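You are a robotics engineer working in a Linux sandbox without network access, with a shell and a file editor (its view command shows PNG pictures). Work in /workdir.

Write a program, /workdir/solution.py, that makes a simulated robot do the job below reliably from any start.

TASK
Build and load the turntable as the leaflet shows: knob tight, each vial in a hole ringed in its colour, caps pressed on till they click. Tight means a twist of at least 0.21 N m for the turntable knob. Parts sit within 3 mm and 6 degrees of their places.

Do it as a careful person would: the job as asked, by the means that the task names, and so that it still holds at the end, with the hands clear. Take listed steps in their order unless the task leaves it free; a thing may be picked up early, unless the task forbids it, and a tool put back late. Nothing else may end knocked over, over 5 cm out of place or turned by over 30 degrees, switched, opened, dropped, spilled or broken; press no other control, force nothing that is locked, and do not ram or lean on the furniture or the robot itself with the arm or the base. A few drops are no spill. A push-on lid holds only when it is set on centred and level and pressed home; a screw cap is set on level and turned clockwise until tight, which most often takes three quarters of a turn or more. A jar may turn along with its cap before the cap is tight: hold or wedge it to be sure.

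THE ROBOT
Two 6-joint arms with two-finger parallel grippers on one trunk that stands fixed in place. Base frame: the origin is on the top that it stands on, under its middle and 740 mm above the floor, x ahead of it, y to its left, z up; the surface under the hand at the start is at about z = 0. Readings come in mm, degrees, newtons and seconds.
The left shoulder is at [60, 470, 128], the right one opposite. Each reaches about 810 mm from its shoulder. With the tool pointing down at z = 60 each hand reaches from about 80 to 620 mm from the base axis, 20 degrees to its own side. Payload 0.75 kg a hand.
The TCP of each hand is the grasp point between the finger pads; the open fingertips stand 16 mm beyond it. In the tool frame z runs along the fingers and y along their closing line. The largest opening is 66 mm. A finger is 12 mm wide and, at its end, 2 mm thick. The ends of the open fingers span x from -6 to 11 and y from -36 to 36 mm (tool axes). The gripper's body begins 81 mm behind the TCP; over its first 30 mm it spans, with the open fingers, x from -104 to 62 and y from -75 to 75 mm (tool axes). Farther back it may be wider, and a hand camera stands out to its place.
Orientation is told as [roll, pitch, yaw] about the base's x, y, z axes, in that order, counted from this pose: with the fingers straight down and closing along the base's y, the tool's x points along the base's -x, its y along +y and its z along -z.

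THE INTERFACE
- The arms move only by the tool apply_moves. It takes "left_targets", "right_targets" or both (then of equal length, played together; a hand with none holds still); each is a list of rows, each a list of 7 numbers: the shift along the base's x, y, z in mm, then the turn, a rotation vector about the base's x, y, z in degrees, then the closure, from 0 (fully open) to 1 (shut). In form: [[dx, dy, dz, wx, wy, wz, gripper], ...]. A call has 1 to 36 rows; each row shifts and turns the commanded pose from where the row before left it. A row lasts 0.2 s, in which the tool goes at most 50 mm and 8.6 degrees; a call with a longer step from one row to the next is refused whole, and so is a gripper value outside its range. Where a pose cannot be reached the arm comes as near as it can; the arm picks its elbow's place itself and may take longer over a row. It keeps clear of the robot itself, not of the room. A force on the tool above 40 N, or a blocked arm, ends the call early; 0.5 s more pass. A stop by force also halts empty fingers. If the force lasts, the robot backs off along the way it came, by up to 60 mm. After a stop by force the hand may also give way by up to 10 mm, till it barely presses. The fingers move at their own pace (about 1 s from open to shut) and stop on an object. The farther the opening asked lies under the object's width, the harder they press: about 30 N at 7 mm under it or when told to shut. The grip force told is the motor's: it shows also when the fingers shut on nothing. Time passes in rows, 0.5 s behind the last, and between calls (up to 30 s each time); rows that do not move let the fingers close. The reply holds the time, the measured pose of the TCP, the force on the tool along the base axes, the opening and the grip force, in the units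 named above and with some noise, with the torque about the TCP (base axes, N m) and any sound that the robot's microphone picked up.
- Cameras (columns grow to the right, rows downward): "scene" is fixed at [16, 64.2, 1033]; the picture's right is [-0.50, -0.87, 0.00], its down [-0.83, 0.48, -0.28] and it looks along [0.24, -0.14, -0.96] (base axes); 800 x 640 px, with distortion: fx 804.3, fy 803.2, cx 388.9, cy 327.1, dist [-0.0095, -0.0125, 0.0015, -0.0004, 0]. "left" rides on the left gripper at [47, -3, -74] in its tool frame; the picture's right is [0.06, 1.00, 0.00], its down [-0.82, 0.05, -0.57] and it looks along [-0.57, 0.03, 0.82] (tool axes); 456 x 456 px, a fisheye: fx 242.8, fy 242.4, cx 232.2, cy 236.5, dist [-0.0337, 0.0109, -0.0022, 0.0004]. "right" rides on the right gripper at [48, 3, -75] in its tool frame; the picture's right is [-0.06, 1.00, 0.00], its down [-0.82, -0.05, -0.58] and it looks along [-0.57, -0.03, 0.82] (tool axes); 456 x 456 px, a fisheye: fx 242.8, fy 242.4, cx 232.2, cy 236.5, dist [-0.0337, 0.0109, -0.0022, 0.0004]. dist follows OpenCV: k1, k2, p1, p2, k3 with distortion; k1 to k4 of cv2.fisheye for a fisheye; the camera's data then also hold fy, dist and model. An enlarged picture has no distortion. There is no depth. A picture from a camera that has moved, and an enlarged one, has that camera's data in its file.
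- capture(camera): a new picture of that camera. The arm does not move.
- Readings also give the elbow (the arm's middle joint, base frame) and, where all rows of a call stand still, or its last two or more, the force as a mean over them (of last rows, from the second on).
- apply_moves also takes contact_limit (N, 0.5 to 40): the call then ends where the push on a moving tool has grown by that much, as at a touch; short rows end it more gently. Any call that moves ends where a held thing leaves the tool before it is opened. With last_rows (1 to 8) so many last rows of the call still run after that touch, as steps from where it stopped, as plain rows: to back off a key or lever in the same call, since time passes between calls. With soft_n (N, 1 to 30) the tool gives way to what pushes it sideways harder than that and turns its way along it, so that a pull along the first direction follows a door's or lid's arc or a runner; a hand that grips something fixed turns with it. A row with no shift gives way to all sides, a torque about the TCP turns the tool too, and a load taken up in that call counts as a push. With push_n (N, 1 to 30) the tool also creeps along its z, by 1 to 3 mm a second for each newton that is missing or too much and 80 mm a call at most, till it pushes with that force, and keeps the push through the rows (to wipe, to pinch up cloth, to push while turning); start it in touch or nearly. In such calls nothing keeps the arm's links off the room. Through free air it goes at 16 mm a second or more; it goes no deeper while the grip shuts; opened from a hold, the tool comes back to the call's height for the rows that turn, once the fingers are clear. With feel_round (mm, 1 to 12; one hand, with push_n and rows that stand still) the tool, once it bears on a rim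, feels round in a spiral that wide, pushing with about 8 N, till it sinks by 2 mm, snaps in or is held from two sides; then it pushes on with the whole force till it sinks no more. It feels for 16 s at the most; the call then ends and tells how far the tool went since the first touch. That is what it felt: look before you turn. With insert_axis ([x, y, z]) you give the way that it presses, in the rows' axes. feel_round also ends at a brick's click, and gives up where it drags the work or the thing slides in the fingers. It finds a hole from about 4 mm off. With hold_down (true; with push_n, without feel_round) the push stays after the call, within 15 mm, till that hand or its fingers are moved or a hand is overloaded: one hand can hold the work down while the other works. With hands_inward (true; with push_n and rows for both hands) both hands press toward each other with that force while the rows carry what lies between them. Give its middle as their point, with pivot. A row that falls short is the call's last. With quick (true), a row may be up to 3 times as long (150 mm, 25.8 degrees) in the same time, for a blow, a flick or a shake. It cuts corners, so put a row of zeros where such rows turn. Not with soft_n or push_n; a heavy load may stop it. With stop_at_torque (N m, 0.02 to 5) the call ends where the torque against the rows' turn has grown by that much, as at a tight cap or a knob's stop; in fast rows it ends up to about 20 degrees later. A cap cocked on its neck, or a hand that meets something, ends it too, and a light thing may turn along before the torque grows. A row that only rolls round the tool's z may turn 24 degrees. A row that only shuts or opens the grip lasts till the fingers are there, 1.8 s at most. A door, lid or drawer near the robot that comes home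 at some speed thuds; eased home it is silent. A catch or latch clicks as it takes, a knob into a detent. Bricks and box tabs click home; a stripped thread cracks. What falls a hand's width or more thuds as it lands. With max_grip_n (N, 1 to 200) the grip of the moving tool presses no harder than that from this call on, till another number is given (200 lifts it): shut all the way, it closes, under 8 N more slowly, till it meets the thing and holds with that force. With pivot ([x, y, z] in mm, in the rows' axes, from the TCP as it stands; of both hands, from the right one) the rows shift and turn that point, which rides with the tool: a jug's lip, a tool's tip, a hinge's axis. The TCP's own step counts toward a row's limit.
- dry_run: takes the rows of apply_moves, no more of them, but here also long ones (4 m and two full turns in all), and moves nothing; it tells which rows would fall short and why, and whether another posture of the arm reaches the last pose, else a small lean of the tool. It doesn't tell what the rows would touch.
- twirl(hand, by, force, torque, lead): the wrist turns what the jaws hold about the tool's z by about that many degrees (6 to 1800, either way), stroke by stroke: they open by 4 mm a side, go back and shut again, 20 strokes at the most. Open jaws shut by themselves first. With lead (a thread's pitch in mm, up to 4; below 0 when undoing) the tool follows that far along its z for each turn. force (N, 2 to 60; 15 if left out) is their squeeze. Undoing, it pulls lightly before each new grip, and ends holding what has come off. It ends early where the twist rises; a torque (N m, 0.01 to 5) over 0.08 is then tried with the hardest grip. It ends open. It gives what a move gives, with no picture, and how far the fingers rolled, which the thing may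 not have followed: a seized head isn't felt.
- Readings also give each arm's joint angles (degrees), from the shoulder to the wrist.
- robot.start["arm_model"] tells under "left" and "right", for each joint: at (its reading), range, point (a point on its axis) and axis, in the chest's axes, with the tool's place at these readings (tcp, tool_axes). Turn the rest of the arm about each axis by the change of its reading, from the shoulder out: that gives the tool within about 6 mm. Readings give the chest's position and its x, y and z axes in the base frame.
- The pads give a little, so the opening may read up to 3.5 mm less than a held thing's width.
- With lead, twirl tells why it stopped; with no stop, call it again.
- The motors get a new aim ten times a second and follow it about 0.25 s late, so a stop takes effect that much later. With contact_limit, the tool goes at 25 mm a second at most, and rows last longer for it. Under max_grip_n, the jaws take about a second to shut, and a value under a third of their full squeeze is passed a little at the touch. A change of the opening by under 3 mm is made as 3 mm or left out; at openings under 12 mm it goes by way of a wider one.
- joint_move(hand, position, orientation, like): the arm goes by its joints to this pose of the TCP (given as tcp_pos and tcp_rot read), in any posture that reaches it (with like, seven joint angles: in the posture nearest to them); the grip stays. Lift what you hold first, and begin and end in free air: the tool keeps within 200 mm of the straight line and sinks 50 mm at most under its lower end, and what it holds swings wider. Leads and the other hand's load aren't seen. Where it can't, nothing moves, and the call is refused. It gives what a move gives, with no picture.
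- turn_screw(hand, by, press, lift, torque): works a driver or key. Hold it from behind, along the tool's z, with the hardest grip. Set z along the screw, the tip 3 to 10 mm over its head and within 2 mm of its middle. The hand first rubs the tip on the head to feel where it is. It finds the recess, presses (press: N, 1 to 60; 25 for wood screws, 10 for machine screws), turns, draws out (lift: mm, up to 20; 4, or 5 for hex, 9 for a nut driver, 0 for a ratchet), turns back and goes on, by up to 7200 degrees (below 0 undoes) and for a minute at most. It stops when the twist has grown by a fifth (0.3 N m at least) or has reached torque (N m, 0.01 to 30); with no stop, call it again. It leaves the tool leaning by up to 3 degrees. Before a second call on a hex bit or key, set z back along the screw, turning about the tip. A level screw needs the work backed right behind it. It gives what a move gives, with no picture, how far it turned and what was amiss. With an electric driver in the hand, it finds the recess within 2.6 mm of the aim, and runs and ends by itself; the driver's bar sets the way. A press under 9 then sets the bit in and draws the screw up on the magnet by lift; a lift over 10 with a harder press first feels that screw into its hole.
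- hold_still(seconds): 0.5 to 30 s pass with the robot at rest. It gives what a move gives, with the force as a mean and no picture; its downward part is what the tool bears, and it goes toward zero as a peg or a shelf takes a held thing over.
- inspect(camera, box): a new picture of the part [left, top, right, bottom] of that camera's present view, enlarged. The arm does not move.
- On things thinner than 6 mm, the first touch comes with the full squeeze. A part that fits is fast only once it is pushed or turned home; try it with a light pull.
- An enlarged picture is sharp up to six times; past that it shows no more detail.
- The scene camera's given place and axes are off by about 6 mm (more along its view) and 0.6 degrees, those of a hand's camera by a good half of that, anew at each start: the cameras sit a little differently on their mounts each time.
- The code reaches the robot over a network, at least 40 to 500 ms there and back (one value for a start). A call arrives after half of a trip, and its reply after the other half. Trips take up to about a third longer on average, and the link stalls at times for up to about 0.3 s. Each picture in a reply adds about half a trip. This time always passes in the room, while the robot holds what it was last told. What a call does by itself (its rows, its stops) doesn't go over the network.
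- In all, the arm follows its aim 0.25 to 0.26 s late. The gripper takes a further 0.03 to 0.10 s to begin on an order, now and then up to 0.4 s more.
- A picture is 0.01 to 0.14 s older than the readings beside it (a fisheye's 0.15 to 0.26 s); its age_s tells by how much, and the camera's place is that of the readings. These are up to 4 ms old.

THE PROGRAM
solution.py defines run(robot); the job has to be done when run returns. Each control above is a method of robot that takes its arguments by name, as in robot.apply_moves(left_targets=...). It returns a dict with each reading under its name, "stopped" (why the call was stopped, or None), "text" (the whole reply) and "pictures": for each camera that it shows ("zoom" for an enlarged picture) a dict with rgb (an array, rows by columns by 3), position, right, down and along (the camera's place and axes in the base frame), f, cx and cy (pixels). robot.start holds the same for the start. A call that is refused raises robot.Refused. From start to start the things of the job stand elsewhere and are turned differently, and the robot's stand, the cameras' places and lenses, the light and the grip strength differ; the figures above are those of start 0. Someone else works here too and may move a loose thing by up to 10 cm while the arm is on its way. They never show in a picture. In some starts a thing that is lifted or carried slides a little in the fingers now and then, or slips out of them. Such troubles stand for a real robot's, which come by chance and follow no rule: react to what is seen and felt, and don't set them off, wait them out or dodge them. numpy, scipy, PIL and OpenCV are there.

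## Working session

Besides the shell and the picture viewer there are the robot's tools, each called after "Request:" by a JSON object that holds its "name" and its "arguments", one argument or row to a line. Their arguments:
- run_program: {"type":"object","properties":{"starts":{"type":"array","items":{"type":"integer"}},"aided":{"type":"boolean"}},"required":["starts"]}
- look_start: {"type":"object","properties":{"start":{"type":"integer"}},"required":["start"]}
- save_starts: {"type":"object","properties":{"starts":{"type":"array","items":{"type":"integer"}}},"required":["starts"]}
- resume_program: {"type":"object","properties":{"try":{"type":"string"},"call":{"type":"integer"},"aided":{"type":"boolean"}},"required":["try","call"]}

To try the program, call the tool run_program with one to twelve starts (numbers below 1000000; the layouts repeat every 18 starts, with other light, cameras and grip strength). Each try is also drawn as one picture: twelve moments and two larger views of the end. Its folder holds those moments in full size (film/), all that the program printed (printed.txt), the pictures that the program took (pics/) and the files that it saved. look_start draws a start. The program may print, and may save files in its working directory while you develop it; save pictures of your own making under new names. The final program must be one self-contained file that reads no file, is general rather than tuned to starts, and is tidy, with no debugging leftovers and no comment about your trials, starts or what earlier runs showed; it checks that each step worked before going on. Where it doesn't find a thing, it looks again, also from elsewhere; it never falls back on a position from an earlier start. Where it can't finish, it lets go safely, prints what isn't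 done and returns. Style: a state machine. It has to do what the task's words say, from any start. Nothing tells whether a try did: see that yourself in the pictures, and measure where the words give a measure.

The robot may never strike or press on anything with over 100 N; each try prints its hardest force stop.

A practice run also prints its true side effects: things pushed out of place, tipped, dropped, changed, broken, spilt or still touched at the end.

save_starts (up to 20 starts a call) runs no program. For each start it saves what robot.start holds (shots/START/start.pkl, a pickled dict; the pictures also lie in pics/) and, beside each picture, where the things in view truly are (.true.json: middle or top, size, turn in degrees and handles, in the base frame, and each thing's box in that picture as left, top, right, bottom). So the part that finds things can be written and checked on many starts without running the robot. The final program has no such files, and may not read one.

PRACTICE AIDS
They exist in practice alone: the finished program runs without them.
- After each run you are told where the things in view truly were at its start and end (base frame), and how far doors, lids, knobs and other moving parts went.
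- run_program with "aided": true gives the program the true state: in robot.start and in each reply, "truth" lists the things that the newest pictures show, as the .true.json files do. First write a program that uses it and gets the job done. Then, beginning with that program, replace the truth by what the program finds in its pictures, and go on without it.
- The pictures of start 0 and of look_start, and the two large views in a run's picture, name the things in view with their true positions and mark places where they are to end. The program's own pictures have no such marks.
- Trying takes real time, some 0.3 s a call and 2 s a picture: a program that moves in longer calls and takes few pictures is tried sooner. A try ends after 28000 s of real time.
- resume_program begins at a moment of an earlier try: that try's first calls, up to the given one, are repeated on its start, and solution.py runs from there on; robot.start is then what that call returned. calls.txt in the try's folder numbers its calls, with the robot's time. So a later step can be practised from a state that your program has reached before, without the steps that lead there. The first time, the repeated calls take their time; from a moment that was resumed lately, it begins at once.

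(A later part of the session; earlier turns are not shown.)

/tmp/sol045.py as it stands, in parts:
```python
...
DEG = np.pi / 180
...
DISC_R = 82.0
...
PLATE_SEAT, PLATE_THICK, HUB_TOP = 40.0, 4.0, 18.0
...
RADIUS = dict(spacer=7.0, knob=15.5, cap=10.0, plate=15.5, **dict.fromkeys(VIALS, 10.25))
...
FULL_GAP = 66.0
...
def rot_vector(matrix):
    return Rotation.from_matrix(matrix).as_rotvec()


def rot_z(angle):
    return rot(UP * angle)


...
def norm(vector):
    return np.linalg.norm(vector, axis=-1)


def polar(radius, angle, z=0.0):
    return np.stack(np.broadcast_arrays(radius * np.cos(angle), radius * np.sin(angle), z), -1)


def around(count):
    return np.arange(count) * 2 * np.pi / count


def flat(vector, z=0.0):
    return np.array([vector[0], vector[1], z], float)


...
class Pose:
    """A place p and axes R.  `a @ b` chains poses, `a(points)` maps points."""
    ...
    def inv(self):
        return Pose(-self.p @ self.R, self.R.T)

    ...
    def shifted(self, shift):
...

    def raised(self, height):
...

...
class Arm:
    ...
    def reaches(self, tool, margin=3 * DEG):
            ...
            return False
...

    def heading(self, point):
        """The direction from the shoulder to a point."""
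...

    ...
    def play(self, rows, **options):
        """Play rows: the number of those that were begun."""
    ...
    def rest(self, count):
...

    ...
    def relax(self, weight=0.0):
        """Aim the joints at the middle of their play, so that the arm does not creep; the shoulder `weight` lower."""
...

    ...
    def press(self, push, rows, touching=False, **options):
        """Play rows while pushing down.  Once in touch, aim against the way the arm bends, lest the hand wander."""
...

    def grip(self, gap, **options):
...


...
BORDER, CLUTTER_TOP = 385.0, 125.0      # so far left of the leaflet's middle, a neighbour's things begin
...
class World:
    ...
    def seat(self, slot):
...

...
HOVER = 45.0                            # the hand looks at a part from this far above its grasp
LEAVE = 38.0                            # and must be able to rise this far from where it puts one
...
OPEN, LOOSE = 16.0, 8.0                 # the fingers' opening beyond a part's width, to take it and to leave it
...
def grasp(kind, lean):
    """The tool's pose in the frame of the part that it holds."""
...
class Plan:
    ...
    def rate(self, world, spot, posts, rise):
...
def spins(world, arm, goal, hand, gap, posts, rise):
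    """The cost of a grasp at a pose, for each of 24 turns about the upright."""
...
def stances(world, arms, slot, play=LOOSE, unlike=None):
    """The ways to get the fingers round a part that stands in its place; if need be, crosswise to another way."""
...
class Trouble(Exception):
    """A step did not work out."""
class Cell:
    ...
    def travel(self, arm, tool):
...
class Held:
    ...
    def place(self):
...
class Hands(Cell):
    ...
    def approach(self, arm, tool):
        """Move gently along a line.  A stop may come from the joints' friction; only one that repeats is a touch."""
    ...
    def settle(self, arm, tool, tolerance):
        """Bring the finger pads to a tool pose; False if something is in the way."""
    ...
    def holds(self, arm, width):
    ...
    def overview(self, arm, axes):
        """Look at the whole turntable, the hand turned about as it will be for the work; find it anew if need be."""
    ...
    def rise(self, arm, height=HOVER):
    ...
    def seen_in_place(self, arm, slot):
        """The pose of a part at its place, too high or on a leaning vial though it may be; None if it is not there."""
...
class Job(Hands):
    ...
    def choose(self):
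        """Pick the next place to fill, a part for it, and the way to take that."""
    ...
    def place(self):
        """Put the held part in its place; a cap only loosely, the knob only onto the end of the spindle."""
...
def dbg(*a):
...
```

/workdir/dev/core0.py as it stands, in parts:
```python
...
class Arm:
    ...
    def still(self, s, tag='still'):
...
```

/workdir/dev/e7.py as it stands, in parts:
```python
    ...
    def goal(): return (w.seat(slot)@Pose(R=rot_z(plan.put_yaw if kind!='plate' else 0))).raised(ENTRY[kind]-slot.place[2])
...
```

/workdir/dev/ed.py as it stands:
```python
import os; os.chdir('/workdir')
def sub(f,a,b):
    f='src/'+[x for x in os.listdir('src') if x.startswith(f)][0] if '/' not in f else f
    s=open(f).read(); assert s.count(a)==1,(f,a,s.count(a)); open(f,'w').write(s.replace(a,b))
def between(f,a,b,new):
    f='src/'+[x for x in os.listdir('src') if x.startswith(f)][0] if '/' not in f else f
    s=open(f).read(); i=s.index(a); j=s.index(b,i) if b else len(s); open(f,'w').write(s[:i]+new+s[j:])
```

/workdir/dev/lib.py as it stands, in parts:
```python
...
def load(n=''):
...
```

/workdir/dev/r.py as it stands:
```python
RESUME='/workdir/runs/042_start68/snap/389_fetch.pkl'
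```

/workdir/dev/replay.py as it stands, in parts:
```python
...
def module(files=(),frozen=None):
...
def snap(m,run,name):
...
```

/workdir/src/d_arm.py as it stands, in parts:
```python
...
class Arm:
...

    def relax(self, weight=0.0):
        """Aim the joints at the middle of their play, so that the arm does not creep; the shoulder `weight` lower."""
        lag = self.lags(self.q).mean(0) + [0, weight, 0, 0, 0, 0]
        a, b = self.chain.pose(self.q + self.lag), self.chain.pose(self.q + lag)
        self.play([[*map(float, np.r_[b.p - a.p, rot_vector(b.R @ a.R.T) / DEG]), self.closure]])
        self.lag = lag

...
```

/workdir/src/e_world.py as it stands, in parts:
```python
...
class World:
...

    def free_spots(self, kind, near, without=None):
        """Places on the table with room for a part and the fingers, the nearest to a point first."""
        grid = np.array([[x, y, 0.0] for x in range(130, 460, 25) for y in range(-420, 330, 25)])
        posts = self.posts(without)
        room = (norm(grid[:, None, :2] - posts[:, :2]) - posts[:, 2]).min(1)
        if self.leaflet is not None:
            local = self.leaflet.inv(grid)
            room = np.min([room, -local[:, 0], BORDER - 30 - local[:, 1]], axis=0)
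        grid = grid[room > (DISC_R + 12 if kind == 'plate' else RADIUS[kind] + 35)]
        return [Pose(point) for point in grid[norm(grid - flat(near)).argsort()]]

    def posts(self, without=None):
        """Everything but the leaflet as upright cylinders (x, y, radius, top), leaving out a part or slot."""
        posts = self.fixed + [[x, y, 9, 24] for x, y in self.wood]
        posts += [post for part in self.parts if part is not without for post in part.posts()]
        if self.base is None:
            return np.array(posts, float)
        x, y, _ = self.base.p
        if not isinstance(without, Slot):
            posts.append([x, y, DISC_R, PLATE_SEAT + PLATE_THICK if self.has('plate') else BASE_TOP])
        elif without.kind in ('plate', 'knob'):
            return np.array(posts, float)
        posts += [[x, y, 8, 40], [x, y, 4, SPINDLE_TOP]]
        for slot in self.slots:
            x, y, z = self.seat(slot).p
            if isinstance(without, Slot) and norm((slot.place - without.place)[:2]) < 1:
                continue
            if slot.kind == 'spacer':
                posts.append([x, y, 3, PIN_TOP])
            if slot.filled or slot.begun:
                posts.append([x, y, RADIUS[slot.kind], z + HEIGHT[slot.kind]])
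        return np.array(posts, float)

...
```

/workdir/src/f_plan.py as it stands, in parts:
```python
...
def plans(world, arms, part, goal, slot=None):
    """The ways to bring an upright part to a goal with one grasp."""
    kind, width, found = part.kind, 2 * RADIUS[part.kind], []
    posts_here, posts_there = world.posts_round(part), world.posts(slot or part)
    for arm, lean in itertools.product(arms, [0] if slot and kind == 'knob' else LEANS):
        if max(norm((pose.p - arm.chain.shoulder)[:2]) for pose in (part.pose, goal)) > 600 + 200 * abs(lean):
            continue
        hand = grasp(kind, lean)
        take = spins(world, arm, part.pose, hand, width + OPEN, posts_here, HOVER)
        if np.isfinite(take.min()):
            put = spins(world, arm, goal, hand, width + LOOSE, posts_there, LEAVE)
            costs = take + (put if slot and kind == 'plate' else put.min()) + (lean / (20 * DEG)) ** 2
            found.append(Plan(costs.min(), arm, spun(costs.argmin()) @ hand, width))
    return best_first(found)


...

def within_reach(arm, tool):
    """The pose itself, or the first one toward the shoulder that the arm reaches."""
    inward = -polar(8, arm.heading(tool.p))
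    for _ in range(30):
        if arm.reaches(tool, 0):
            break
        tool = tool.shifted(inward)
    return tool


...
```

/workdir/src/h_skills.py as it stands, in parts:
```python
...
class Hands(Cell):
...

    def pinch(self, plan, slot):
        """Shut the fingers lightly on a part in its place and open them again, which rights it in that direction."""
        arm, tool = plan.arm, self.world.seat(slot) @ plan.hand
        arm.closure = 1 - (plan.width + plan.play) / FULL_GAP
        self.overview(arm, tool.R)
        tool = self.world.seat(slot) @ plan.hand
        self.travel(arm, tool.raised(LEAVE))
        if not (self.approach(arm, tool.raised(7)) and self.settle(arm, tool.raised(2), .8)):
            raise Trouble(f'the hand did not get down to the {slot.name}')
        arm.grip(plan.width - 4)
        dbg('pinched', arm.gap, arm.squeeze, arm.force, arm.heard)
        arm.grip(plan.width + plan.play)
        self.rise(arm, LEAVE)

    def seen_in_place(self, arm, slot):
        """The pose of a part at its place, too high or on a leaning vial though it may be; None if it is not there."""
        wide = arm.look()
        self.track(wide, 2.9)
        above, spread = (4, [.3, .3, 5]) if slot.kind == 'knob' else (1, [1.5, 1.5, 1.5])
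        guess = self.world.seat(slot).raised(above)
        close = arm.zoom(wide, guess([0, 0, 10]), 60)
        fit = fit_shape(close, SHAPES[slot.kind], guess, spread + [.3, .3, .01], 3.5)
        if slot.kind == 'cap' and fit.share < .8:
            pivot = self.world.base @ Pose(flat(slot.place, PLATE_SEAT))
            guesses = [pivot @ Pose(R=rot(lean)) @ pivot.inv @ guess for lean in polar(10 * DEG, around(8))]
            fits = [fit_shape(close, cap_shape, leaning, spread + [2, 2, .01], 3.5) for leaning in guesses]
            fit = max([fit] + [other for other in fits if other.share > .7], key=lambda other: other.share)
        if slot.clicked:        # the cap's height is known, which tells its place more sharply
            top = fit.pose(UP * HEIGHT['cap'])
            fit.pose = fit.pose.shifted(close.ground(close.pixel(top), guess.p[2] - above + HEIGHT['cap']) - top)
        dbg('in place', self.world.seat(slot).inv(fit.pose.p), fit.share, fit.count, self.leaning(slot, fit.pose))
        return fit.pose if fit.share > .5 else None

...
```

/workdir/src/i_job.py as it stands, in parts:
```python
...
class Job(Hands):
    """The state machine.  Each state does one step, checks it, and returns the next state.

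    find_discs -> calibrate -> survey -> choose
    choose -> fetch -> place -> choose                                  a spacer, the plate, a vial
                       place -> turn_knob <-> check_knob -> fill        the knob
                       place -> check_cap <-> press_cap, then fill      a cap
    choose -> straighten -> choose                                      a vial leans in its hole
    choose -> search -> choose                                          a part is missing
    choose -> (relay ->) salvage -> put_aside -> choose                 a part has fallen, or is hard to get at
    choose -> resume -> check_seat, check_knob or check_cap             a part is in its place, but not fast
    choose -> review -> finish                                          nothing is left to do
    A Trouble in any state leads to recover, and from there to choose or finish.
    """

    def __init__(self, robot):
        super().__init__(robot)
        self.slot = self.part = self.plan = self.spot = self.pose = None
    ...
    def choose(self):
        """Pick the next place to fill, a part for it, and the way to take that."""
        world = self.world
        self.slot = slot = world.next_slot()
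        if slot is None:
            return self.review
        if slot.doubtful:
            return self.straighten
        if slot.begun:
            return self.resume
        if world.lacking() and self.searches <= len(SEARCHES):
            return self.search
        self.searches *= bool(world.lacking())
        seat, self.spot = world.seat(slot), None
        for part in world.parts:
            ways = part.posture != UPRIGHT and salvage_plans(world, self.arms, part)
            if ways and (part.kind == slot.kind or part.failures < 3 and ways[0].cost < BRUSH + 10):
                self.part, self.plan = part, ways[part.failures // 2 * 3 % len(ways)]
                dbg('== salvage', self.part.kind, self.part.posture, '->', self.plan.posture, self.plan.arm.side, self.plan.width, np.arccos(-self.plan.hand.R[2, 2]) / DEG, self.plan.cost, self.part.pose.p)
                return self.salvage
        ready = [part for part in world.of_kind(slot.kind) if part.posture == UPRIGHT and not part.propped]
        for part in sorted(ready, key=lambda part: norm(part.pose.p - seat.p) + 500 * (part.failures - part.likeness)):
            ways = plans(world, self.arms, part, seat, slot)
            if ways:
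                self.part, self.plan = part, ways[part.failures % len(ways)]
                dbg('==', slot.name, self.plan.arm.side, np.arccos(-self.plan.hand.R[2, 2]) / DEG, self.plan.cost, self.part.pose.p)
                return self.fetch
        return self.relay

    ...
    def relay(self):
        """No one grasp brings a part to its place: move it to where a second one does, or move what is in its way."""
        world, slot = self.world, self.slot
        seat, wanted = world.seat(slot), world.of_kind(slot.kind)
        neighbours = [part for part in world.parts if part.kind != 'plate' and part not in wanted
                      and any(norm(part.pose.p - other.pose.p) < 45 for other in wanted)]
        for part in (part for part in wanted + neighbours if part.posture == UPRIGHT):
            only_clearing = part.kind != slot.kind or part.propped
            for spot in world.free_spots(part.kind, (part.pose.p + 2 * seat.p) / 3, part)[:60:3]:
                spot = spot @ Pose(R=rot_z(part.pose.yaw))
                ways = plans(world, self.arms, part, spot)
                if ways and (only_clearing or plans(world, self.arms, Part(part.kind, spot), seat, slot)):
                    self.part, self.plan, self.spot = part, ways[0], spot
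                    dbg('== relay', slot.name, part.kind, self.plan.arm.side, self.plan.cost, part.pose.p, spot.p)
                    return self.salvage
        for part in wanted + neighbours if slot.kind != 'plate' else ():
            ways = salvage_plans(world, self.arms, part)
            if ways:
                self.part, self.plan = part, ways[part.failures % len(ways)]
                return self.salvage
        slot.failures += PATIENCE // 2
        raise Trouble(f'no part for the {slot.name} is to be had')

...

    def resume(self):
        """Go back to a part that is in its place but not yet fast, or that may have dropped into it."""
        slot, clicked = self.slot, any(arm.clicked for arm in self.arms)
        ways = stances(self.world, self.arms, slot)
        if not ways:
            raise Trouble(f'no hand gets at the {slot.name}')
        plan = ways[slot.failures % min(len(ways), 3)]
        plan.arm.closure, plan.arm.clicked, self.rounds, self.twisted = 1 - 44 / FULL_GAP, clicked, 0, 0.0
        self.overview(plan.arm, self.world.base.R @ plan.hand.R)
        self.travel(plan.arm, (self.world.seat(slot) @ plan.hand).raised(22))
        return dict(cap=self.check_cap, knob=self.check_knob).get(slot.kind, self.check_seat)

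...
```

```bash
cd /workdir/dev; cat > /tmp/e.py <<'E'
from ed import *
between('e_world',"    def free_spots(","    def posts(self, without=None):\n        \"\"\"Everything",'''    def room(self, points, without=None):
        """How far points of the table are from all that stands on it, leaving out a part or slot."""
        posts = self.posts(without)
        room = (norm(points[:, None, :2] - posts[:, :2]) - posts[:, 2]).min(1)
        if self.leaflet is None:
            return room
        local = self.leaflet.inv(points)
        return np.min([room, -local[:, 0], BORDER - 30 - local[:, 1]], axis=0)

    def free_spots(self, kind, near, without=None):
        """Places on the table with room for a part and the fingers, the nearest to a point first."""
        grid = np.array([[x, y, 0.0] for x in range(130, 460, 25) for y in range(-420, 330, 25)])
        grid = grid[self.room(grid, without) > (DISC_R + 12 if kind == 'plate' else RADIUS[kind] + 35)]
        return [Pose(point) for point in grid[norm(grid - flat(near)).argsort()]]

''')
sub('f_plan',"put = spins(world, arm, goal, hand, width + LOOSE, posts_there, LEAVE)","put = spins(world, arm, goal, hand, width + LOOSE, posts_there, HOVER)")
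sub('f_plan',"def within_reach(arm, tool):",'''def knob_in_reach(arms, point, spare):
    """Whether a hand can stand upright over the knob of a turntable at a point, and `spare` higher still."""
    over = flat(point, PLATE_SEAT + HUB_TOP + HOVER + spare)
    return any(arm.reaches(Pose(over, rot_z(arm.heading(point))) @ grasp('knob', 0)) for arm in arms)


def shift_into_reach(world, arms, slot):
    """The shortest shift of the turntable, through free room if there is any, that brings the knob well in reach."""
    def cost(shift):
        room = world.room(world.base.p + np.outer(np.linspace(.2, 1, 5), shift), slot).min() - DISC_R
        return norm(shift) + 10 * max(0, 8 - room)

    shifts = polar(np.arange(20, 121, 10)[:, None], around(24)).reshape(-1, 3)
    return min((shift for shift in shifts if knob_in_reach(arms, world.base.p + shift, 55)), key=cost)


def within_reach(arm, tool):''')
between('h_skills',"    def pinch(self, plan, slot):","    def seen_in_place(",'''    def close_in(self, plan, slot):
        """Get the open fingers round a part that stands in its place."""
        arm = plan.arm
        arm.closure = 1 - (plan.width + plan.play) / FULL_GAP
        self.overview(arm, self.world.base.R @ plan.hand.R)
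        tool = self.world.seat(slot) @ plan.hand
        self.travel(arm, tool.raised(LEAVE))
        if not (self.approach(arm, tool.raised(7)) and self.settle(arm, tool.raised(2), .8)):
            raise Trouble(f'the hand did not get down to the {slot.name}')

    def pinch(self, plan, slot):
        """Shut the fingers lightly on a part in its place and open them again, which rights it in that direction."""
        self.close_in(plan, slot)
        plan.arm.grip(plan.width - 4)
        dbg('pinched', plan.arm.gap, plan.arm.squeeze, plan.arm.force, plan.arm.heard)
        plan.arm.grip(plan.width + plan.play)
        self.rise(plan.arm, LEAVE)

    def drag(self, plan, slot, shift):
        """Slide the turntable over the table by a part that stands on it."""
        arm = plan.arm
        self.close_in(plan, slot)
        arm.grip(0)
        if not self.holds(arm, plan.width):
            raise Trouble(f'the fingers missed the {slot.name}')
        start = arm.tool
        self.approach(arm, start.shifted(shift))
        dbg('dragged', arm.tool.p - start.p, shift, arm.force, arm.heard)
        arm.press(5, arm.rest(6), touching=True)
        dbg('dragged', arm.tool.p - start.p, arm.force, arm.heard)
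        self.world.base = self.world.base.shifted(flat(arm.tool.p - start.p))
        arm.relax()
        arm.grip(plan.width + plan.play)
        self.rise(arm, LEAVE)

''')
sub('i_job',"    choose -> straighten -> choose                                      a vial leans in its hole\n","    choose -> straighten -> choose                                      a vial leans in its hole\n    choose -> draw_near -> choose                                       the turntable is too far off for the knob\n")
sub('i_job',"        if slot.begun:\n            return self.resume\n","        if slot.kind == 'knob' and not knob_in_reach(self.arms, world.base.p, 5):\n            return self.draw_near\n        if slot.begun:\n            return self.resume\n")
sub('i_job',"        world, slot = self.world, self.slot\n        seat, wanted =","        world, slot = self.world, self.slot\n        slot.failures += 1\n        seat, wanted =")
sub('i_job',"    def resume(self):",'''    def draw_near(self):
        """Slide the turntable nearer by the plate's hub, since only an upright hand turns the knob."""
        world = self.world
        self.slot.failures += 1
        hub = next(slot for slot in world.slots if slot.kind == 'plate')
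        shift = shift_into_reach(world, self.arms, hub)
        ways = [plan for plan in stances(world, self.arms, hub, OPEN)
                if np.isfinite(plan.rate(world, world.seat(hub).shifted(shift), world.posts(hub), LEAVE))]
        if not ways:
            raise Trouble('no hand gets at the turntable')
        dbg('== draw near', shift, ways[0].arm.side, ways[0].cost, np.arccos(-ways[0].hand.R[2, 2]) / DEG)
        self.drag(ways[0], hub, shift)
        self.overview(ways[0].arm, ways[0].arm.tool.R)
        return self.choose

    def resume(self):''')
E
PYTHONPATH=. python3 /tmp/e.py; cat > t52.py <<'E'
import replay as R, numpy as np, time
m=R.module()
job=R.snap(m,'045_start74','181_relay')
w=job.world
hub=w.slots[3]
for b in [(399,-10),(435,0),(380,-10),(370,0),(360,0),(420,60),(420,-60)]:
    w.base=m.Pose([*b,0],w.base.R)
    t=time.time()
    print(b,m.knob_in_reach(job.arms,w.base.p,5),len(m.stances(w,job.arms,job.slot)),end=' ')
    s=m.shift_into_reach(w,job.arms,hub)
    print(s, [(p.arm.side,round(p.cost,1),round(np.arccos(-p.hand.R[2,2])/m.DEG)) for p in m.stances(w,job.arms,hub,m.OPEN)][:3],round(time.time()-t,2))
E
python3 t52.py; cat res.sh; grep -n "state\|==" ../runs/045_start74/dbg.txt | sed -n 1,30p
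```

```text
(399, -10) False 0 [ -0.0 -40.0   0.0] [('left', np.float64(0.3), 10), ('right', np.float64(0.3), 10), ('left', np.float64(0.9), 19)] 0.34
(435, 0) False 0 [-60.6  35.0   0.0] [('left', np.float64(0.3), 10), ('right', np.float64(0.3), 10), ('right', np.float64(0.9), 19)] 0.22
(380, -10) True 1 [-29.0  -7.8   0.0] [('right', np.float64(0.0), 0), ('left', np.float64(0.3), 10), ('right', np.float64(0.3), 10)] 0.43
(370, 0) False 2 [-15.0  26.0   0.0] [('left', np.float64(0.0), 0), ('right', np.float64(0.0), 0), ('left', np.float64(0.3), 10)] 0.51
(360, 0) True 2 [-5.2 19.3  0.0] [('left', np.float64(0.0), 0), ('right', np.float64(0.0), 0), ('left', np.float64(0.3), 10)] 0.52
(420, 60) True 1 [-19.3   5.2   0.0] [('left', np.float64(0.0), 0), ('left', np.float64(0.3), 10), ('left', np.float64(0.5), 10)] 0.3
(420, -60) True 1 [-77.8  77.8   0.0] [('right', np.float64(0.0), 0), ('right', np.float64(0.3), 10), ('right', np.float64(0.5), 10)] 0.39
#!/bin/bash
# res.sh RUN CALL [extra.py]
cd /workdir; echo "RESUME='$(ls /workdir/runs/$1/snap/$2_*.pkl | tail -1)'" > dev/r.py; cat dev/r.py; python3 dev/build.py dev/r.py $3
1:[0] state find_discs
2:[3] state calibrate
4:[26] state survey
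8:[74] == spacer 1 right 0.0 0.44 [ 236.9 -155.2   -0.0]
34:[112] == spacer 2 left 0.0 0.18 [172.9  44.4  -0.0]
48:[135] == spacer 3 left 0.0 0.29 [183.1 270.1  -0.0]
63:[157] == hole plate left 10.0 0.34 [343.5 266.7   0.0]
80:[181] state relay
81:[181] state salvage
85:[189] state put_aside
88:[196] state relay
89:[196] state salvage
93:[204] state put_aside
96:[211] state relay
97:[211] state salvage
101:[219] state put_aside
104:[226] state relay
105:[226] state salvage
109:[234] state put_aside
112:[241] state relay
113:[241] state salvage
117:[249] state put_aside
120:[256] state relay
121:[256] state salvage
126:[265] state put_aside
129:[272] state relay
130:[272] state salvage
134:[280] state put_aside
137:[287] state relay
138:[287] state salvage
```

```bash
cd /workdir/dev; sed -i 's/world.base.p + shift, 55))/world.base.p + shift, 40))/' ../src/f_plan.py; python3 t52.py | cut -c1-60; cat harness.py | sed -n 1,80p; ls ../runs/045_start74/snap | head -30
```

```text
(399, -10) False 0 [-26.0 -15.0   0.0] [('left', np.float64(
(435, 0) False 0 [-67.6  18.1   0.0] [('left', np.float64(0.
(380, -10) True 1 [-19.3  -5.2   0.0] [('right', np.float64(
(370, 0) False 2 [ 0.0 20.0  0.0] [('left', np.float64(0.0),
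(360, 0) True 2 [-19.3   5.2   0.0] [('left', np.float64(0.0
(420, 60) True 1 [-19.3   5.2   0.0] [('left', np.float64(0.
(420, -60) True 1 [-70.7  70.7   0.0] [('right', np.float64(

# ---- development harness (not part of the final program)
import pickle as _pk, traceback as _tb, time as _tm, sys as _sys, types as _ty, os as _os, io as _io
np.set_printoptions(precision=1,suppress=True,linewidth=220,floatmode='fixed')
_DBG=[]
class _P(_pk.Pickler):
    def persistent_id(s,o):
        if isinstance(o,_Proxy): return 'robot'
        if isinstance(o,type) and globals().get(o.__name__) is o and o.__module__==Pose.__module__: return o.__name__
class _U(_pk.Unpickler):
    def persistent_load(s,n): return s.robot if n=='robot' else globals()[n]
def dbg(*a):
    if a[0]=='state':
        if not _Proxy.echo:
            _os.makedirs('snap',exist_ok=True); _P(open('snap/%d_%s.pkl'%(len(_Proxy.log)+_Proxy.first,a[1]),'wb')).dump(a[2])
        a=a[:2]
        if a[1] in('fetch','place','choose','fill','check_cap','press_cap','turn_knob','check_knob'): return
    _DBG.append('[%d] '%(len(_Proxy.log)+_Proxy.first)+' '.join(str(round(x,2)) if isinstance(x,float) else str(x) for x in a).replace('the force on the tool changed by as much as was asked','TOUCH').replace("; the commanded pose now lies on the row's line, as far along as the tool got",'').replace('; the commanded pose is now the measured one','').replace(' (left hand)','').replace(' (right hand)',''))
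    if _Proxy.echo: print(_DBG[-1])
def _strip(r):
    r=dict(r); r['pictures']={k:{a:b for a,b in p.items() if a!='rgb'} for k,p in r.get('pictures',{}).items()}; return r
class _Proxy:
    log=[]; echo=False; first=0
    def __init__(s,r): s._r=r; s.start=r.start; s.Refused=r.Refused
    def __getattr__(s,n):
        f=getattr(s._r,n)
        def g(**k):
            try: r=f(**k)
            except s.Refused as e:
                s.log.append((n,k,'REFUSED '+str(e))); raise
            s.log.append((n,k,_strip(r))); return r
        return g
_run=run
def run(robot):
    p=_Proxy(robot); t=_tm.time()
    try:
        if globals().get('RESUME'):
            u=_U(open(RESUME,'rb')); u.robot=p; job=u.load(); n,name=_os.path.basename(RESUME)[:-4].split('_',1); _Proxy.first=int(n)
            globals().get('resumed',lambda job,name:job.work(getattr(job,name)))(job,name)
        else: _run(p)
    except Exception: print(_tb.format_exc()[-900:])
    finally:
        if not _Proxy.echo:
            _pk.dump((robot.start,p.log),open('calls.pkl','wb')); open('dbg.txt','w').write('\n'.join(_DBG)+'\n')
        print('calls',len(p.log),'real %d'%(_tm.time()-t))
0_find_discs.pkl
1002_choose.pkl
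1002_relay.pkl
1002_salvage.pkl
1011_put_aside.pkl
1018_choose.pkl
1018_relay.pkl
1018_salvage.pkl
1026_put_aside.pkl
1033_choose.pkl
1033_relay.pkl
1033_salvage.pkl
1041_put_aside.pkl
1048_choose.pkl
1048_relay.pkl
1048_salvage.pkl
1057_put_aside.pkl
1064_choose.pkl
1064_relay.pkl
1064_salvage.pkl
1072_put_aside.pkl
1079_choose.pkl
1079_relay.pkl
1079_salvage.pkl
1088_put_aside.pkl
1095_choose.pkl
1095_relay.pkl
1095_salvage.pkl
1105_put_aside.pkl
1112_choose.pkl
```

```bash
cd /workdir; echo "RESUME='/workdir/runs/045_start74/snap/181_choose.pkl'" > dev/r.py; ls runs/045_start74/snap/181*; python3 dev/build.py dev/r.py; sed -n 178,184p runs/045_start74/calls.txt | cut -c1-150
```

```text
runs/045_start74/snap/1814_put_aside.pkl
runs/045_start74/snap/181_choose.pkl
runs/045_start74/snap/181_relay.pkl
runs/045_start74/snap/181_salvage.pkl
 built
178 343.3 s apply_moves
179 347.5 s apply_moves
180 348.5 s apply_moves
181 351.1 s apply_moves
182 366.4 s apply_moves
183 366.5 s capture
184 366.9 s inspect
```

Request:
{"name": "resume_program", "arguments": {
  "try": "runs/045_start74",
  "call": 181
}}

```text
start 74: the program ran to its end; ended at 594 s after 141 calls; force stops 0; side effects: none; picture: runs/046_start74/film.png
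truly, at the start (base frame, mm): turntable base middle [328.0, -25.0, 35.0], turned -4.0 degrees; brass spacer middle [232.0, -155.0, 8.0], turned -70.0 degrees; brass spacer middle [166.0, 45.0, 8.0], turned 168.0 degrees; brass spacer middle [178.0, 270.0, 8.0], turned 179.0 degrees; hole plate middle [337.0, 268.0, 9.0], turned -29.0 degrees; blue banded vial middle [162.0, -86.0, 23.0], turned -87.0 degrees; orange banded vial middle [316.0, -174.0, 23.0], turned -176.0 degrees; green banded vial middle [315.0, -344.0, 23.0], turned 90.0 degrees; orange banded vial middle [162.0, -374.0, 23.0], turned -179.0 degrees; green banded vial middle [631.0, -226.0, 23.0], turned -54.0 degrees; blue banded vial middle [173.0, -231.0, 23.0], turned 45.0 degrees; turntable knob middle [104.0, 134.0, 8.0], turned -85.0 degrees; snap cap middle [194.0, -34.0, 6.0], turned -3.0 degrees; snap cap middle [315.0, -302.0, 6.0], turned -5.0 degrees; snap cap middle [424.0, -143.0, 6.0], turned -19.0 degrees; snap cap middle [113.0, -229.0, 6.0], turned -59.0 degrees
truly, at the end (base frame, mm): turntable base middle [393.0, -10.0, 35.0], turned -13.0 degrees; hole plate middle [393.0, -11.0, 49.0], turned -13.0 degrees; blue banded vial middle [162.0, -86.0, 23.0], turned -87.0 degrees; orange banded vial middle [316.0, -174.0, 23.0], turned -176.0 degrees; green banded vial middle [315.0, -344.0, 23.0], turned 90.0 degrees; orange banded vial middle [162.0, -374.0, 23.0], turned -179.0 degrees; green banded vial middle [631.0, -226.0, 23.0], turned -54.0 degrees; blue banded vial middle [173.0, -231.0, 23.0], turned 45.0 degrees; turntable knob middle [104.0, 134.0, 8.0], turned -85.0 degrees; snap cap middle [194.0, -34.0, 6.0], turned -3.0 degrees; snap cap middle [315.0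, -302.0, 6.0], turned -5.0 degrees; snap cap middle [424.0, -143.0, 6.0], turned -19.0 degrees; snap cap middle [113.0, -229.0, 6.0], turned -59.0 degrees; snap cap middle [464.0, -399.0, 6.0], turned -61.0 degrees; snap cap middle [233.0, -237.0, 6.0], turned 9.0 degrees; rubber septum middle [319.0, 470.0, 35.0], turned -90.0 degrees
Not done: knob, vial in hole 1, vial in hole 2, vial in hole 3, vial in hole 4, vial in hole 5, vial in hole 6, cap in hole 1, cap in hole 2, cap in hole 3, cap in hole 4, cap in hole 5, cap in hole 6
calls 141 real 97
```

```bash
cd /workdir; cut -c1-200 runs/046_start74/dbg.txt | head -60
```

```text
[181] state draw_near
[181] == draw near [-26.0 -15.0   0.0] left 0.25 10.0
[183] turntable [ 0.4 -0.1  0.4] [ 0.2 -0.1  0.4] 0.94 238
[186] settle [-0.5 -0.5 -0.9]
[187] settle [ 0.7  1.3 -1.7]
[188] settle [-0.8 -0.3  1.6]
[189] settle [ 1.5 -0.4  2.0]
[190] settle [-1.6 -0.3 -2.9]
[191] settle [0.1 0.4 0.5]
[193] touch [24.6 15.2 -3.7] [-2.1  2.8 -1.7]
[194] dragged [-1.0 -0.2 -4.3] [-26.0 -15.0   0.0] [ 7.8 -1.8 -0.7] 
[195] dragged [-1.1 -0.1 -4.3] [ 8.2 -3.1  5.5] 
[200] turntable [ 0.1  0.3 -0.1] [ 0.0  0.0 -1.0] 0.96 238
[200] state draw_near
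[200] == draw near [-26.0 -15.0   0.0] left 0.25 10.0
[202] turntable [0.0 0.1 0.1] [0.0 0.0 0.0] 0.97 238
[205] settle [ 0.1  1.1 -1.4]
[206] settle [ 1.4 -0.4  2.7]
[207] settle [-0.3  1.1 -2.8]
[208] settle [-0.6 -0.4  0.3]
[210] touch [25.7 15.0  0.5] [-0.4  2.2 -1.3]
[210] dragged [-0.3  0.0  0.5] [-26.0 -15.0   0.0] [-0.4  2.2 -1.3] 
[211] dragged [-0.1 -0.2 -0.2] [ 2.3 -1.6  3.6] 
[216] turntable [-0.3 -0.3  0.2] [-0.0 -0.0  0.6] 0.98 238
[216] state draw_near
[216] == draw near [-26.0 -15.0   0.0] left 0.25 10.0
[218] turntable [-0.1 -0.2 -0.2] [-0.0 -0.0  0.0] 0.95 238
[221] settle [-0.1 -0.0 -2.1]
[222] settle [0.6 0.1 0.1]
[224] dragged [-0.6  0.5  0.4] [-26.0 -15.0   0.0] [10.7 -6.4  1.0] 
[225] dragged [-0.7  0.7  0.4] [11.6 -5.9  2.7] 
[230] turntable [ 1.6  0.3 -0.0] [0.1 0.0 0.2] 0.95 238
[230] state draw_near
[230] == draw near [-26.0 -15.0   0.0] left 0.25 10.0
[232] turntable [ 0.1 -0.0  0.3] [0.0 0.0 0.0] 0.96 238
[235] settle [ 1.5  0.5 -0.8]
[236] settle [-0.9  0.2 -0.5]
[238] touch [25.6 15.5  0.4] [-2.2  2.4 -1.8]
[238] dragged [-0.4  0.5  0.4] [-26.0 -15.0   0.0] [-2.2  2.4 -1.8] 
[239] dragged [-0.1  0.2 -0.0] [-0.2  0.3  2.7] 
[244] turntable [-0.7 -0.9 -0.2] [-0.0  0.0 -0.4] 0.97 238
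[244] state draw_near
[244] == draw near [-26.0 -15.0   0.0] left 0.25 10.0
[246] turntable [ 0.2 -0.3  0.2] [-0.0  0.0  0.0] 0.97 238
[249] settle [1.9 0.8 1.3]
[250] settle [-0.9 -0.0 -3.3]
[251] settle [-1.6  0.1  0.5]
[252] settle [ 1.8 -1.0  2.0]
[253] settle [-1.3  2.0 -1.9]
[254] settle [ 0.2 -1.1 -1.4]
[256] touch [25.4 15.0  0.5] [-2.1  2.5  0.3]
[256] dragged [-0.6 -0.0  0.5] [-26.0 -15.0   0.0] [-2.1  2.5  0.3] 
[257] dragged [-0.4 -0.3 -0.1] [ 0.1 -0.6  2.5] 
[262] turntable [-0.0  0.7 -0.1] [0.0 0.0 0.3] 0.95 238
[262] state draw_near
[262] == draw near [-26.0 -15.0   0.0] left 0.25 10.0
[264] turntable [-0.0  0.1 -0.2] [-0.0 -0.0 -0.0] 0.95 238
[267] settle [ 0.1  0.2 -1.4]
[268] settle [ 1.0  0.7 -1.1]
[269] settle [1.1 0.3 0.1]
```

```bash
cd /workdir; cat > dev/t53.py <<'E'
import pickle,sys,numpy as np
st,log=pickle.load(open(sys.argv[1]+'/calls.pkl','rb'))
first=int(sys.argv[2])
for i in range(int(sys.argv[3]),int(sys.argv[4])+1):
    n,k,r=log[i-first-1]
    side='left' if 'left_targets' in k else 'right'
    rows=np.array(k.get(side+'_targets',[[0]*7]))
    print(i,n,len(rows),rows[:,:6].sum(0).round(1),{a:b for a,b in k.items() if 'targets' not in a},r[side+'_tcp_pos'],r[side+'_contact_force'],r[side+'_finger_gap'],(r['stopped'] or '')[:120])
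E
python3 dev/t53.py runs/046_start74 181 191 196; python3 dev/t53.py runs/046_start74 181 208 211;python3 dev/t53.py runs/046_start74 181 222 225
```

```text
191 apply_moves 7 [ 3.3 -0.2  7.1 -0.  -0.8  0.6] {'contact_limit': 11.0} [397.1, -4.4, 63.5] [1.7, -2.2, -1.8] 47.2 
192 apply_moves 1 [0. 0. 0. 0. 0. 0.] {} [396.9, -4.8, 68.0] [-2.1, 1.7, -2.2] 28.8 
193 apply_moves 11 [-28.  -14.6  -4.4   0.4   0.3  -0.1] {'contact_limit': 11.0} [395.6, -4.6, 64.2] [-2.1, 2.8, -1.7] 28.7 stopped in row 7 (left hand): the force on the tool changed by as much as was asked; the commanded pose now lies on the 
194 apply_moves 11 [-25.  -16.2   4.1  -0.5   0.1   0. ] {'contact_limit': 11.0} [396.0, -4.9, 63.6] [7.8, -1.8, -0.7] 28.6 
195 apply_moves 6 [0. 0. 0. 0. 0. 0.] {'push_n': 5, 'insert_axis': [-0.16556334553344573, 0.23402511626701214, -0.9580297613185011]} [396.0, -4.8, 63.5] [8.2, -3.1, 5.5] 28.6 
196 apply_moves 1 [ 0.5 -0.8 10.2 -0.8 -0.6  0. ] {} [395.7, -4.6, 63.5] [11.8, -5.3, -0.1] 28.6 
208 apply_moves 7 [  0.4  -1.2 -10.1   0.9   0.7   0.1] {'contact_limit': 11.0} [395.5, -4.8, 63.3] [-1.5, 1.1, 0.2] 46.5 
209 apply_moves 1 [0. 0. 0. 0. 0. 0.] {} [395.7, -4.8, 63.3] [-1.9, 1.9, 0.3] 28.8 
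210 apply_moves 12 [-25.  -14.   12.7  -0.8  -1.    0. ] {'contact_limit': 11.0} [395.5, -4.7, 63.7] [-0.4, 2.2, -1.3] 28.8 stopped in row 11 (left hand): the force on the tool changed by as much as was asked; the commanded pose now lies on the
211 apply_moves 6 [0. 0. 0. 0. 0. 0.] {'push_n': 5, 'insert_axis': [-0.16430486211116507, 0.2323393282147187, -0.9586565333065665]} [395.7, -5.0, 63.0] [2.3, -1.6, 3.6] 28.7 
222 apply_moves 9 [ 1.9 -0.4 19.1 -1.4 -1.5  0.4] {'contact_limit': 11.0} [396.2, -5.0, 63.1] [5.2, -6.0, -0.7] 46.8 
223 apply_moves 1 [0. 0. 0. 0. 0. 0.] {} [396.0, -4.8, 63.2] [5.2, -6.4, 0.5] 28.8 
224 apply_moves 11 [-25.8 -14.9  -0.2   0.    0.    0. ] {'contact_limit': 11.0} [395.5, -4.2, 63.5] [10.7, -6.4, 1.0] 28.7 
225 apply_moves 6 [0. 0. 0. 0. 0. 0.] {'push_n': 5, 'insert_axis': [-0.16620384175948272, 0.23478617157091974, -0.9577326018380389]} [395.4, -4.1, 63.4] [11.6, -5.9, 2.7] 28.7 
```

```bash
cd /workdir; sed -i "s/r\[side+'_tcp_pos'\],/r[side+'_tcp_pos'],r[side+'_tcp_rot'],r[side+'_wrist_torque'],/" dev/t53.py; python3 dev/t53.py runs/046_start74 181 191 198 | cut -c1-260;python3 dev/t53.py runs/046_start74 181 222 228 | cut -c1-260
```

```text
191 apply_moves 7 [ 3.3 -0.2  7.1 -0.  -0.8  0.6] {'contact_limit': 11.0} [397.1, -4.4, 63.5] [-1.0, -7.5, -55.2] [-0.04, 0.04, 0.01] [1.7, -2.2, -1.8] 47.2 
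192 apply_moves 1 [0. 0. 0. 0. 0. 0.] {} [396.9, -4.8, 68.0] [-0.9, -7.5, -55.0] [-0.07, -0.03, -0.02] [-2.1, 1.7, -2.2] 28.8 
193 apply_moves 11 [-28.  -14.6  -4.4   0.4   0.3  -0.1] {'contact_limit': 11.0} [395.6, -4.6, 64.2] [-0.3, -7.7, -54.1] [-0.05, -0.09, 0.0] [-2.1, 2.8, -1.7] 28.7 stopped in row 7 (left hand): the force on the tool changed by as much as was asked; the command
194 apply_moves 11 [-25.  -16.2   4.1  -0.5   0.1   0. ] {'contact_limit': 11.0} [396.0, -4.9, 63.6] [0.2, -8.1, -52.2] [0.0, 0.02, -0.08] [7.8, -1.8, -0.7] 28.6 
195 apply_moves 6 [0. 0. 0. 0. 0. 0.] {'push_n': 5, 'insert_axis': [-0.16556334553344573, 0.23402511626701214, -0.9580297613185011]} [396.0, -4.8, 63.5] [0.2, -8.7, -51.8] [0.0, 0.18, 0.0] [8.2, -3.1, 5.5] 28.6 
196 apply_moves 1 [ 0.5 -0.8 10.2 -0.8 -0.6  0. ] {} [395.7, -4.6, 63.5] [0.2, -8.8, -51.9] [0.04, 0.02, -0.01] [11.8, -5.3, -0.1] 28.6 
197 apply_moves 1 [0. 0. 0. 0. 0. 0.] {} [395.8, -4.8, 63.7] [0.2, -8.8, -51.9] [-0.01, -0.02, 0.02] [-0.1, -1.6, -0.2] 46.5 
198 apply_moves 8 [-0.9  0.1 48.5 -0.9 -0.5 -0.2] {} [368.3, -20.3, 105.1] [-0.6, -8.6, -54.3] [-0.04, -0.04, 0.04] [0.5, 0.0, -2.0] 46.5 
222 apply_moves 9 [ 1.9 -0.4 19.1 -1.4 -1.5  0.4] {'contact_limit': 11.0} [396.2, -5.0, 63.1] [-1.2, -7.7, -55.2] [0.01, 0.09, 0.01] [5.2, -6.0, -0.7] 46.8 
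223 apply_moves 1 [0. 0. 0. 0. 0. 0.] {} [396.0, -4.8, 63.2] [-1.2, -7.7, -55.2] [0.03, 0.04, -0.02] [5.2, -6.4, 0.5] 28.8 
224 apply_moves 11 [-25.8 -14.9  -0.2   0.    0.    0. ] {'contact_limit': 11.0} [395.5, -4.2, 63.5] [-0.3, -8.0, -53.5] [0.05, 0.03, -0.14] [10.7, -6.4, 1.0] 28.7 
225 apply_moves 6 [0. 0. 0. 0. 0. 0.] {'push_n': 5, 'insert_axis': [-0.16620384175948272, 0.23478617157091974, -0.9577326018380389]} [395.4, -4.1, 63.4] [-0.3, -9.0, -53.0] [0.05, 0.13, -0.03] [11.6, -5.9, 2.7] 28.7 
226 apply_moves 1 [ 0.5 -0.8 10.2 -0.8 -0.6  0. ] {} [395.4, -4.1, 63.5] [-0.3, -9.0, -53.1] [-0.06, -0.07, -0.05] [12.0, -6.0, -4.9] 28.7 
227 apply_moves 1 [0. 0. 0. 0. 0. 0.] {} [395.4, -4.4, 63.7] [-0.5, -9.0, -53.0] [0.01, -0.05, 0.0] [0.6, -0.2, 0.7] 46.8 
228 apply_moves 8 [-0.4  0.4 48.6 -0.8 -0.6 -0.2] {} [367.1, -19.9, 109.8] [-0.9, -9.1, -55.8] [-0.1, 0.0, -0.02] [0.5, -0.6, -2.4] 46.8 
```

```bash
cd /workdir/dev; cat > /tmp/e.py <<'E'
from ed import *
between('h_skills',"    def drag(self, plan, slot, shift):","    def seen_in_place(",'''    def drag(self, plan, slot, shift):
        """Slide the turntable over the table by a part on it.  The soft arm has to be aimed beyond the goal."""
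        arm = plan.arm
        self.close_in(plan, slot)
        arm.grip(0)
        start, aimed = arm.tool.p, np.zeros(3)
        for _ in range(10):
            missing = flat(start + shift - arm.tool.p)
            if norm(missing) < 4 or arm.stopped or not self.holds(arm, plan.width):
                break
            step = missing * min(1, 12 / norm(missing))
            arm.nudge(step)
            aimed += step
            dbg('dragged', arm.tool.p - start, aimed, rot_vector(arm.tool.R @ (self.world.base.R @ plan.hand.R).T) / DEG, arm.force, arm.gap, arm.heard)
        moved = flat(arm.tool.p - start)
        if not arm.stopped:
            arm.nudge(moved - aimed)
        dbg('dragged', arm.tool.p - start, arm.force, arm.heard)
        self.world.base = self.world.base.shifted(moved)
        arm.grip(plan.width + plan.play)
        self.rise(arm, LEAVE)

''')
sub('d_arm',"    def relax(self, weight=0.0):",'''    def nudge(self, shift):
        """Shift the aim slowly, wherever the tool has got to."""
        count = 1 + int(norm(shift) / 5)
        self.play([[*map(float, shift / count), 0.0, 0.0, 0.0, self.closure]] * count + self.rest(2))

    def relax(self, weight=0.0):''')
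between('i_job',"        dbg('== draw near'","        return self.choose\n\n    def resume",'''        plan = min(ways, key=lambda plan: plan.cost + polar(5, plan.arm.heading(world.base.p)) @ shift / norm(shift))
        dbg('== draw near', shift, plan.arm.side, plan.cost, np.arccos(-plan.hand.R[2, 2]) / DEG)
        self.drag(plan, hub, shift)
        self.overview(plan.arm, plan.arm.tool.R)
''')
E
PYTHONPATH=. python3 /tmp/e.py; cd ..; cat > dev/x1.py <<'E'
def resumed(job,name):
    job.choose(); job.draw_near(); dbg('base',job.world.base.p, job.choose().__name__)
E
python3 dev/build.py dev/r.py dev/x1.py
```

```text
 built
```

Request:
{"name": "resume_program", "arguments": {
  "try": "runs/045_start74",
  "call": 181
}}

```text
start 74: the program ran to its end; ended at 394 s after 23 calls; force stops 0; side effects: none; picture: runs/047_start74/film.png
truly, at the start (base frame, mm): turntable base middle [328.0, -25.0, 35.0], turned -4.0 degrees; brass spacer middle [232.0, -155.0, 8.0], turned -70.0 degrees; brass spacer middle [166.0, 45.0, 8.0], turned 168.0 degrees; brass spacer middle [178.0, 270.0, 8.0], turned 179.0 degrees; hole plate middle [337.0, 268.0, 9.0], turned -29.0 degrees; blue banded vial middle [162.0, -86.0, 23.0], turned -87.0 degrees; orange banded vial middle [316.0, -174.0, 23.0], turned -176.0 degrees; green banded vial middle [315.0, -344.0, 23.0], turned 90.0 degrees; orange banded vial middle [162.0, -374.0, 23.0], turned -179.0 degrees; green banded vial middle [631.0, -226.0, 23.0], turned -54.0 degrees; blue banded vial middle [173.0, -231.0, 23.0], turned 45.0 degrees; turntable knob middle [104.0, 134.0, 8.0], turned -85.0 degrees; snap cap middle [194.0, -34.0, 6.0], turned -3.0 degrees; snap cap middle [315.0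, -302.0, 6.0], turned -5.0 degrees; snap cap middle [424.0, -143.0, 6.0], turned -19.0 degrees; snap cap middle [113.0, -229.0, 6.0], turned -59.0 degrees
truly, at the end (base frame, mm): turntable base middle [371.0, -28.0, 35.0], turned -16.0 degrees; hole plate middle [371.0, -28.0, 49.0], turned -15.0 degrees; blue banded vial middle [162.0, -86.0, 23.0], turned -87.0 degrees; orange banded vial middle [316.0, -174.0, 23.0], turned -176.0 degrees; green banded vial middle [315.0, -344.0, 23.0], turned 90.0 degrees; orange banded vial middle [162.0, -374.0, 23.0], turned -179.0 degrees; green banded vial middle [631.0, -226.0, 23.0], turned -54.0 degrees; blue banded vial middle [173.0, -231.0, 23.0], turned 45.0 degrees; turntable knob middle [104.0, 134.0, 8.0], turned -85.0 degrees; snap cap middle [194.0, -34.0, 6.0], turned -3.0 degrees; snap cap middle [315.0, -302.0, 6.0], turned -5.0 degrees; snap cap middle [424.0, -143.0, 6.0], turned -19.0 degrees; snap cap middle [113.0, -229.0, 6.0], turned -59.0 degrees; snap cap middle [464.0, -399.0, 6.0], turned -61.0 degrees; snap cap middle [233.0, -237.0, 6.0], turned 9.0 degrees; rubber septum middle [319.0, 470.0, 35.0], turned -90.0 degrees
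calls 23 real 23
```

```bash
cd /workdir; cut -c1-200 runs/047_start74/dbg.txt | head -60
```

```text
[181] == draw near [-26.0 -15.0   0.0] right 0.26 10.0
[184] turntable [ 1.7 -0.7  1.2] [ 0.0 -0.2  0.0] 0.95 238
[187] settle [-0.3  0.7  0.6]
[188] settle [-0.2 -0.3 -0.8]
[190] dragged [-1.5 -2.6  0.1] [-10.4  -6.0   0.0] [ 1.0 -0.8 -0.8] [11.8 14.3  3.2] 28.1 
[191] dragged [ -8.7 -11.2   0.1] [-21.1 -11.4   0.0] [ 0.9 -1.0 -1.2] [12.2 13.5  3.4] 28.1 
[192] dragged [-15.1 -17.4   0.3] [-32.8 -14.0   0.0] [ 0.7 -1.1 -1.6] [12.9 12.9  3.1] 28.1 
[193] dragged [-18.0 -20.1   0.3] [-43.7 -11.6   0.0] [ 0.6 -1.2 -2.3] [14.1 11.0  2.7] 28.1 
[194] dragged [-18.7 -20.4   0.3] [-51.7  -6.5   0.0] [ 0.4 -1.5 -2.7] [16.1  9.0  2.9] 28.1 
[195] dragged [-19.2 -20.4   0.3] [-58.9  -1.1   0.0] [ 0.2 -1.7 -3.0] [13.9  4.8  2.3] 28.1 
[196] dragged [-20.5 -20.8   0.4] [-65.7   4.3   0.0] [-0.1 -1.7 -3.9] [12.9 -1.0  0.4] 28.1 
[197] dragged [-24.7 -20.0   0.9] [-71.2  10.1   0.0] [-0.7 -1.6 -4.4] [ 8.4 -8.2  0.9] 28.1 
[198] dragged [-24.3 -19.5   0.6] [-72.5  15.1   0.0] [-1.1 -1.3 -4.8] [  4.7 -14.9   4.1] 28.1 
[199] dragged [-24.0 -19.1   0.3] [-74.3  19.6   0.0] [-1.7 -1.0 -5.2] [  2.2 -18.9   6.4] 28.1 
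[200] dragged [-23.4 -18.9  -0.4] [0.2 2.2 8.1] 
[204] turntable [ 0.3  0.8 -0.2] [ 0.0 -0.0 -2.1] 0.97 238
[204] base [377.0 -29.6   0.4] relay
```

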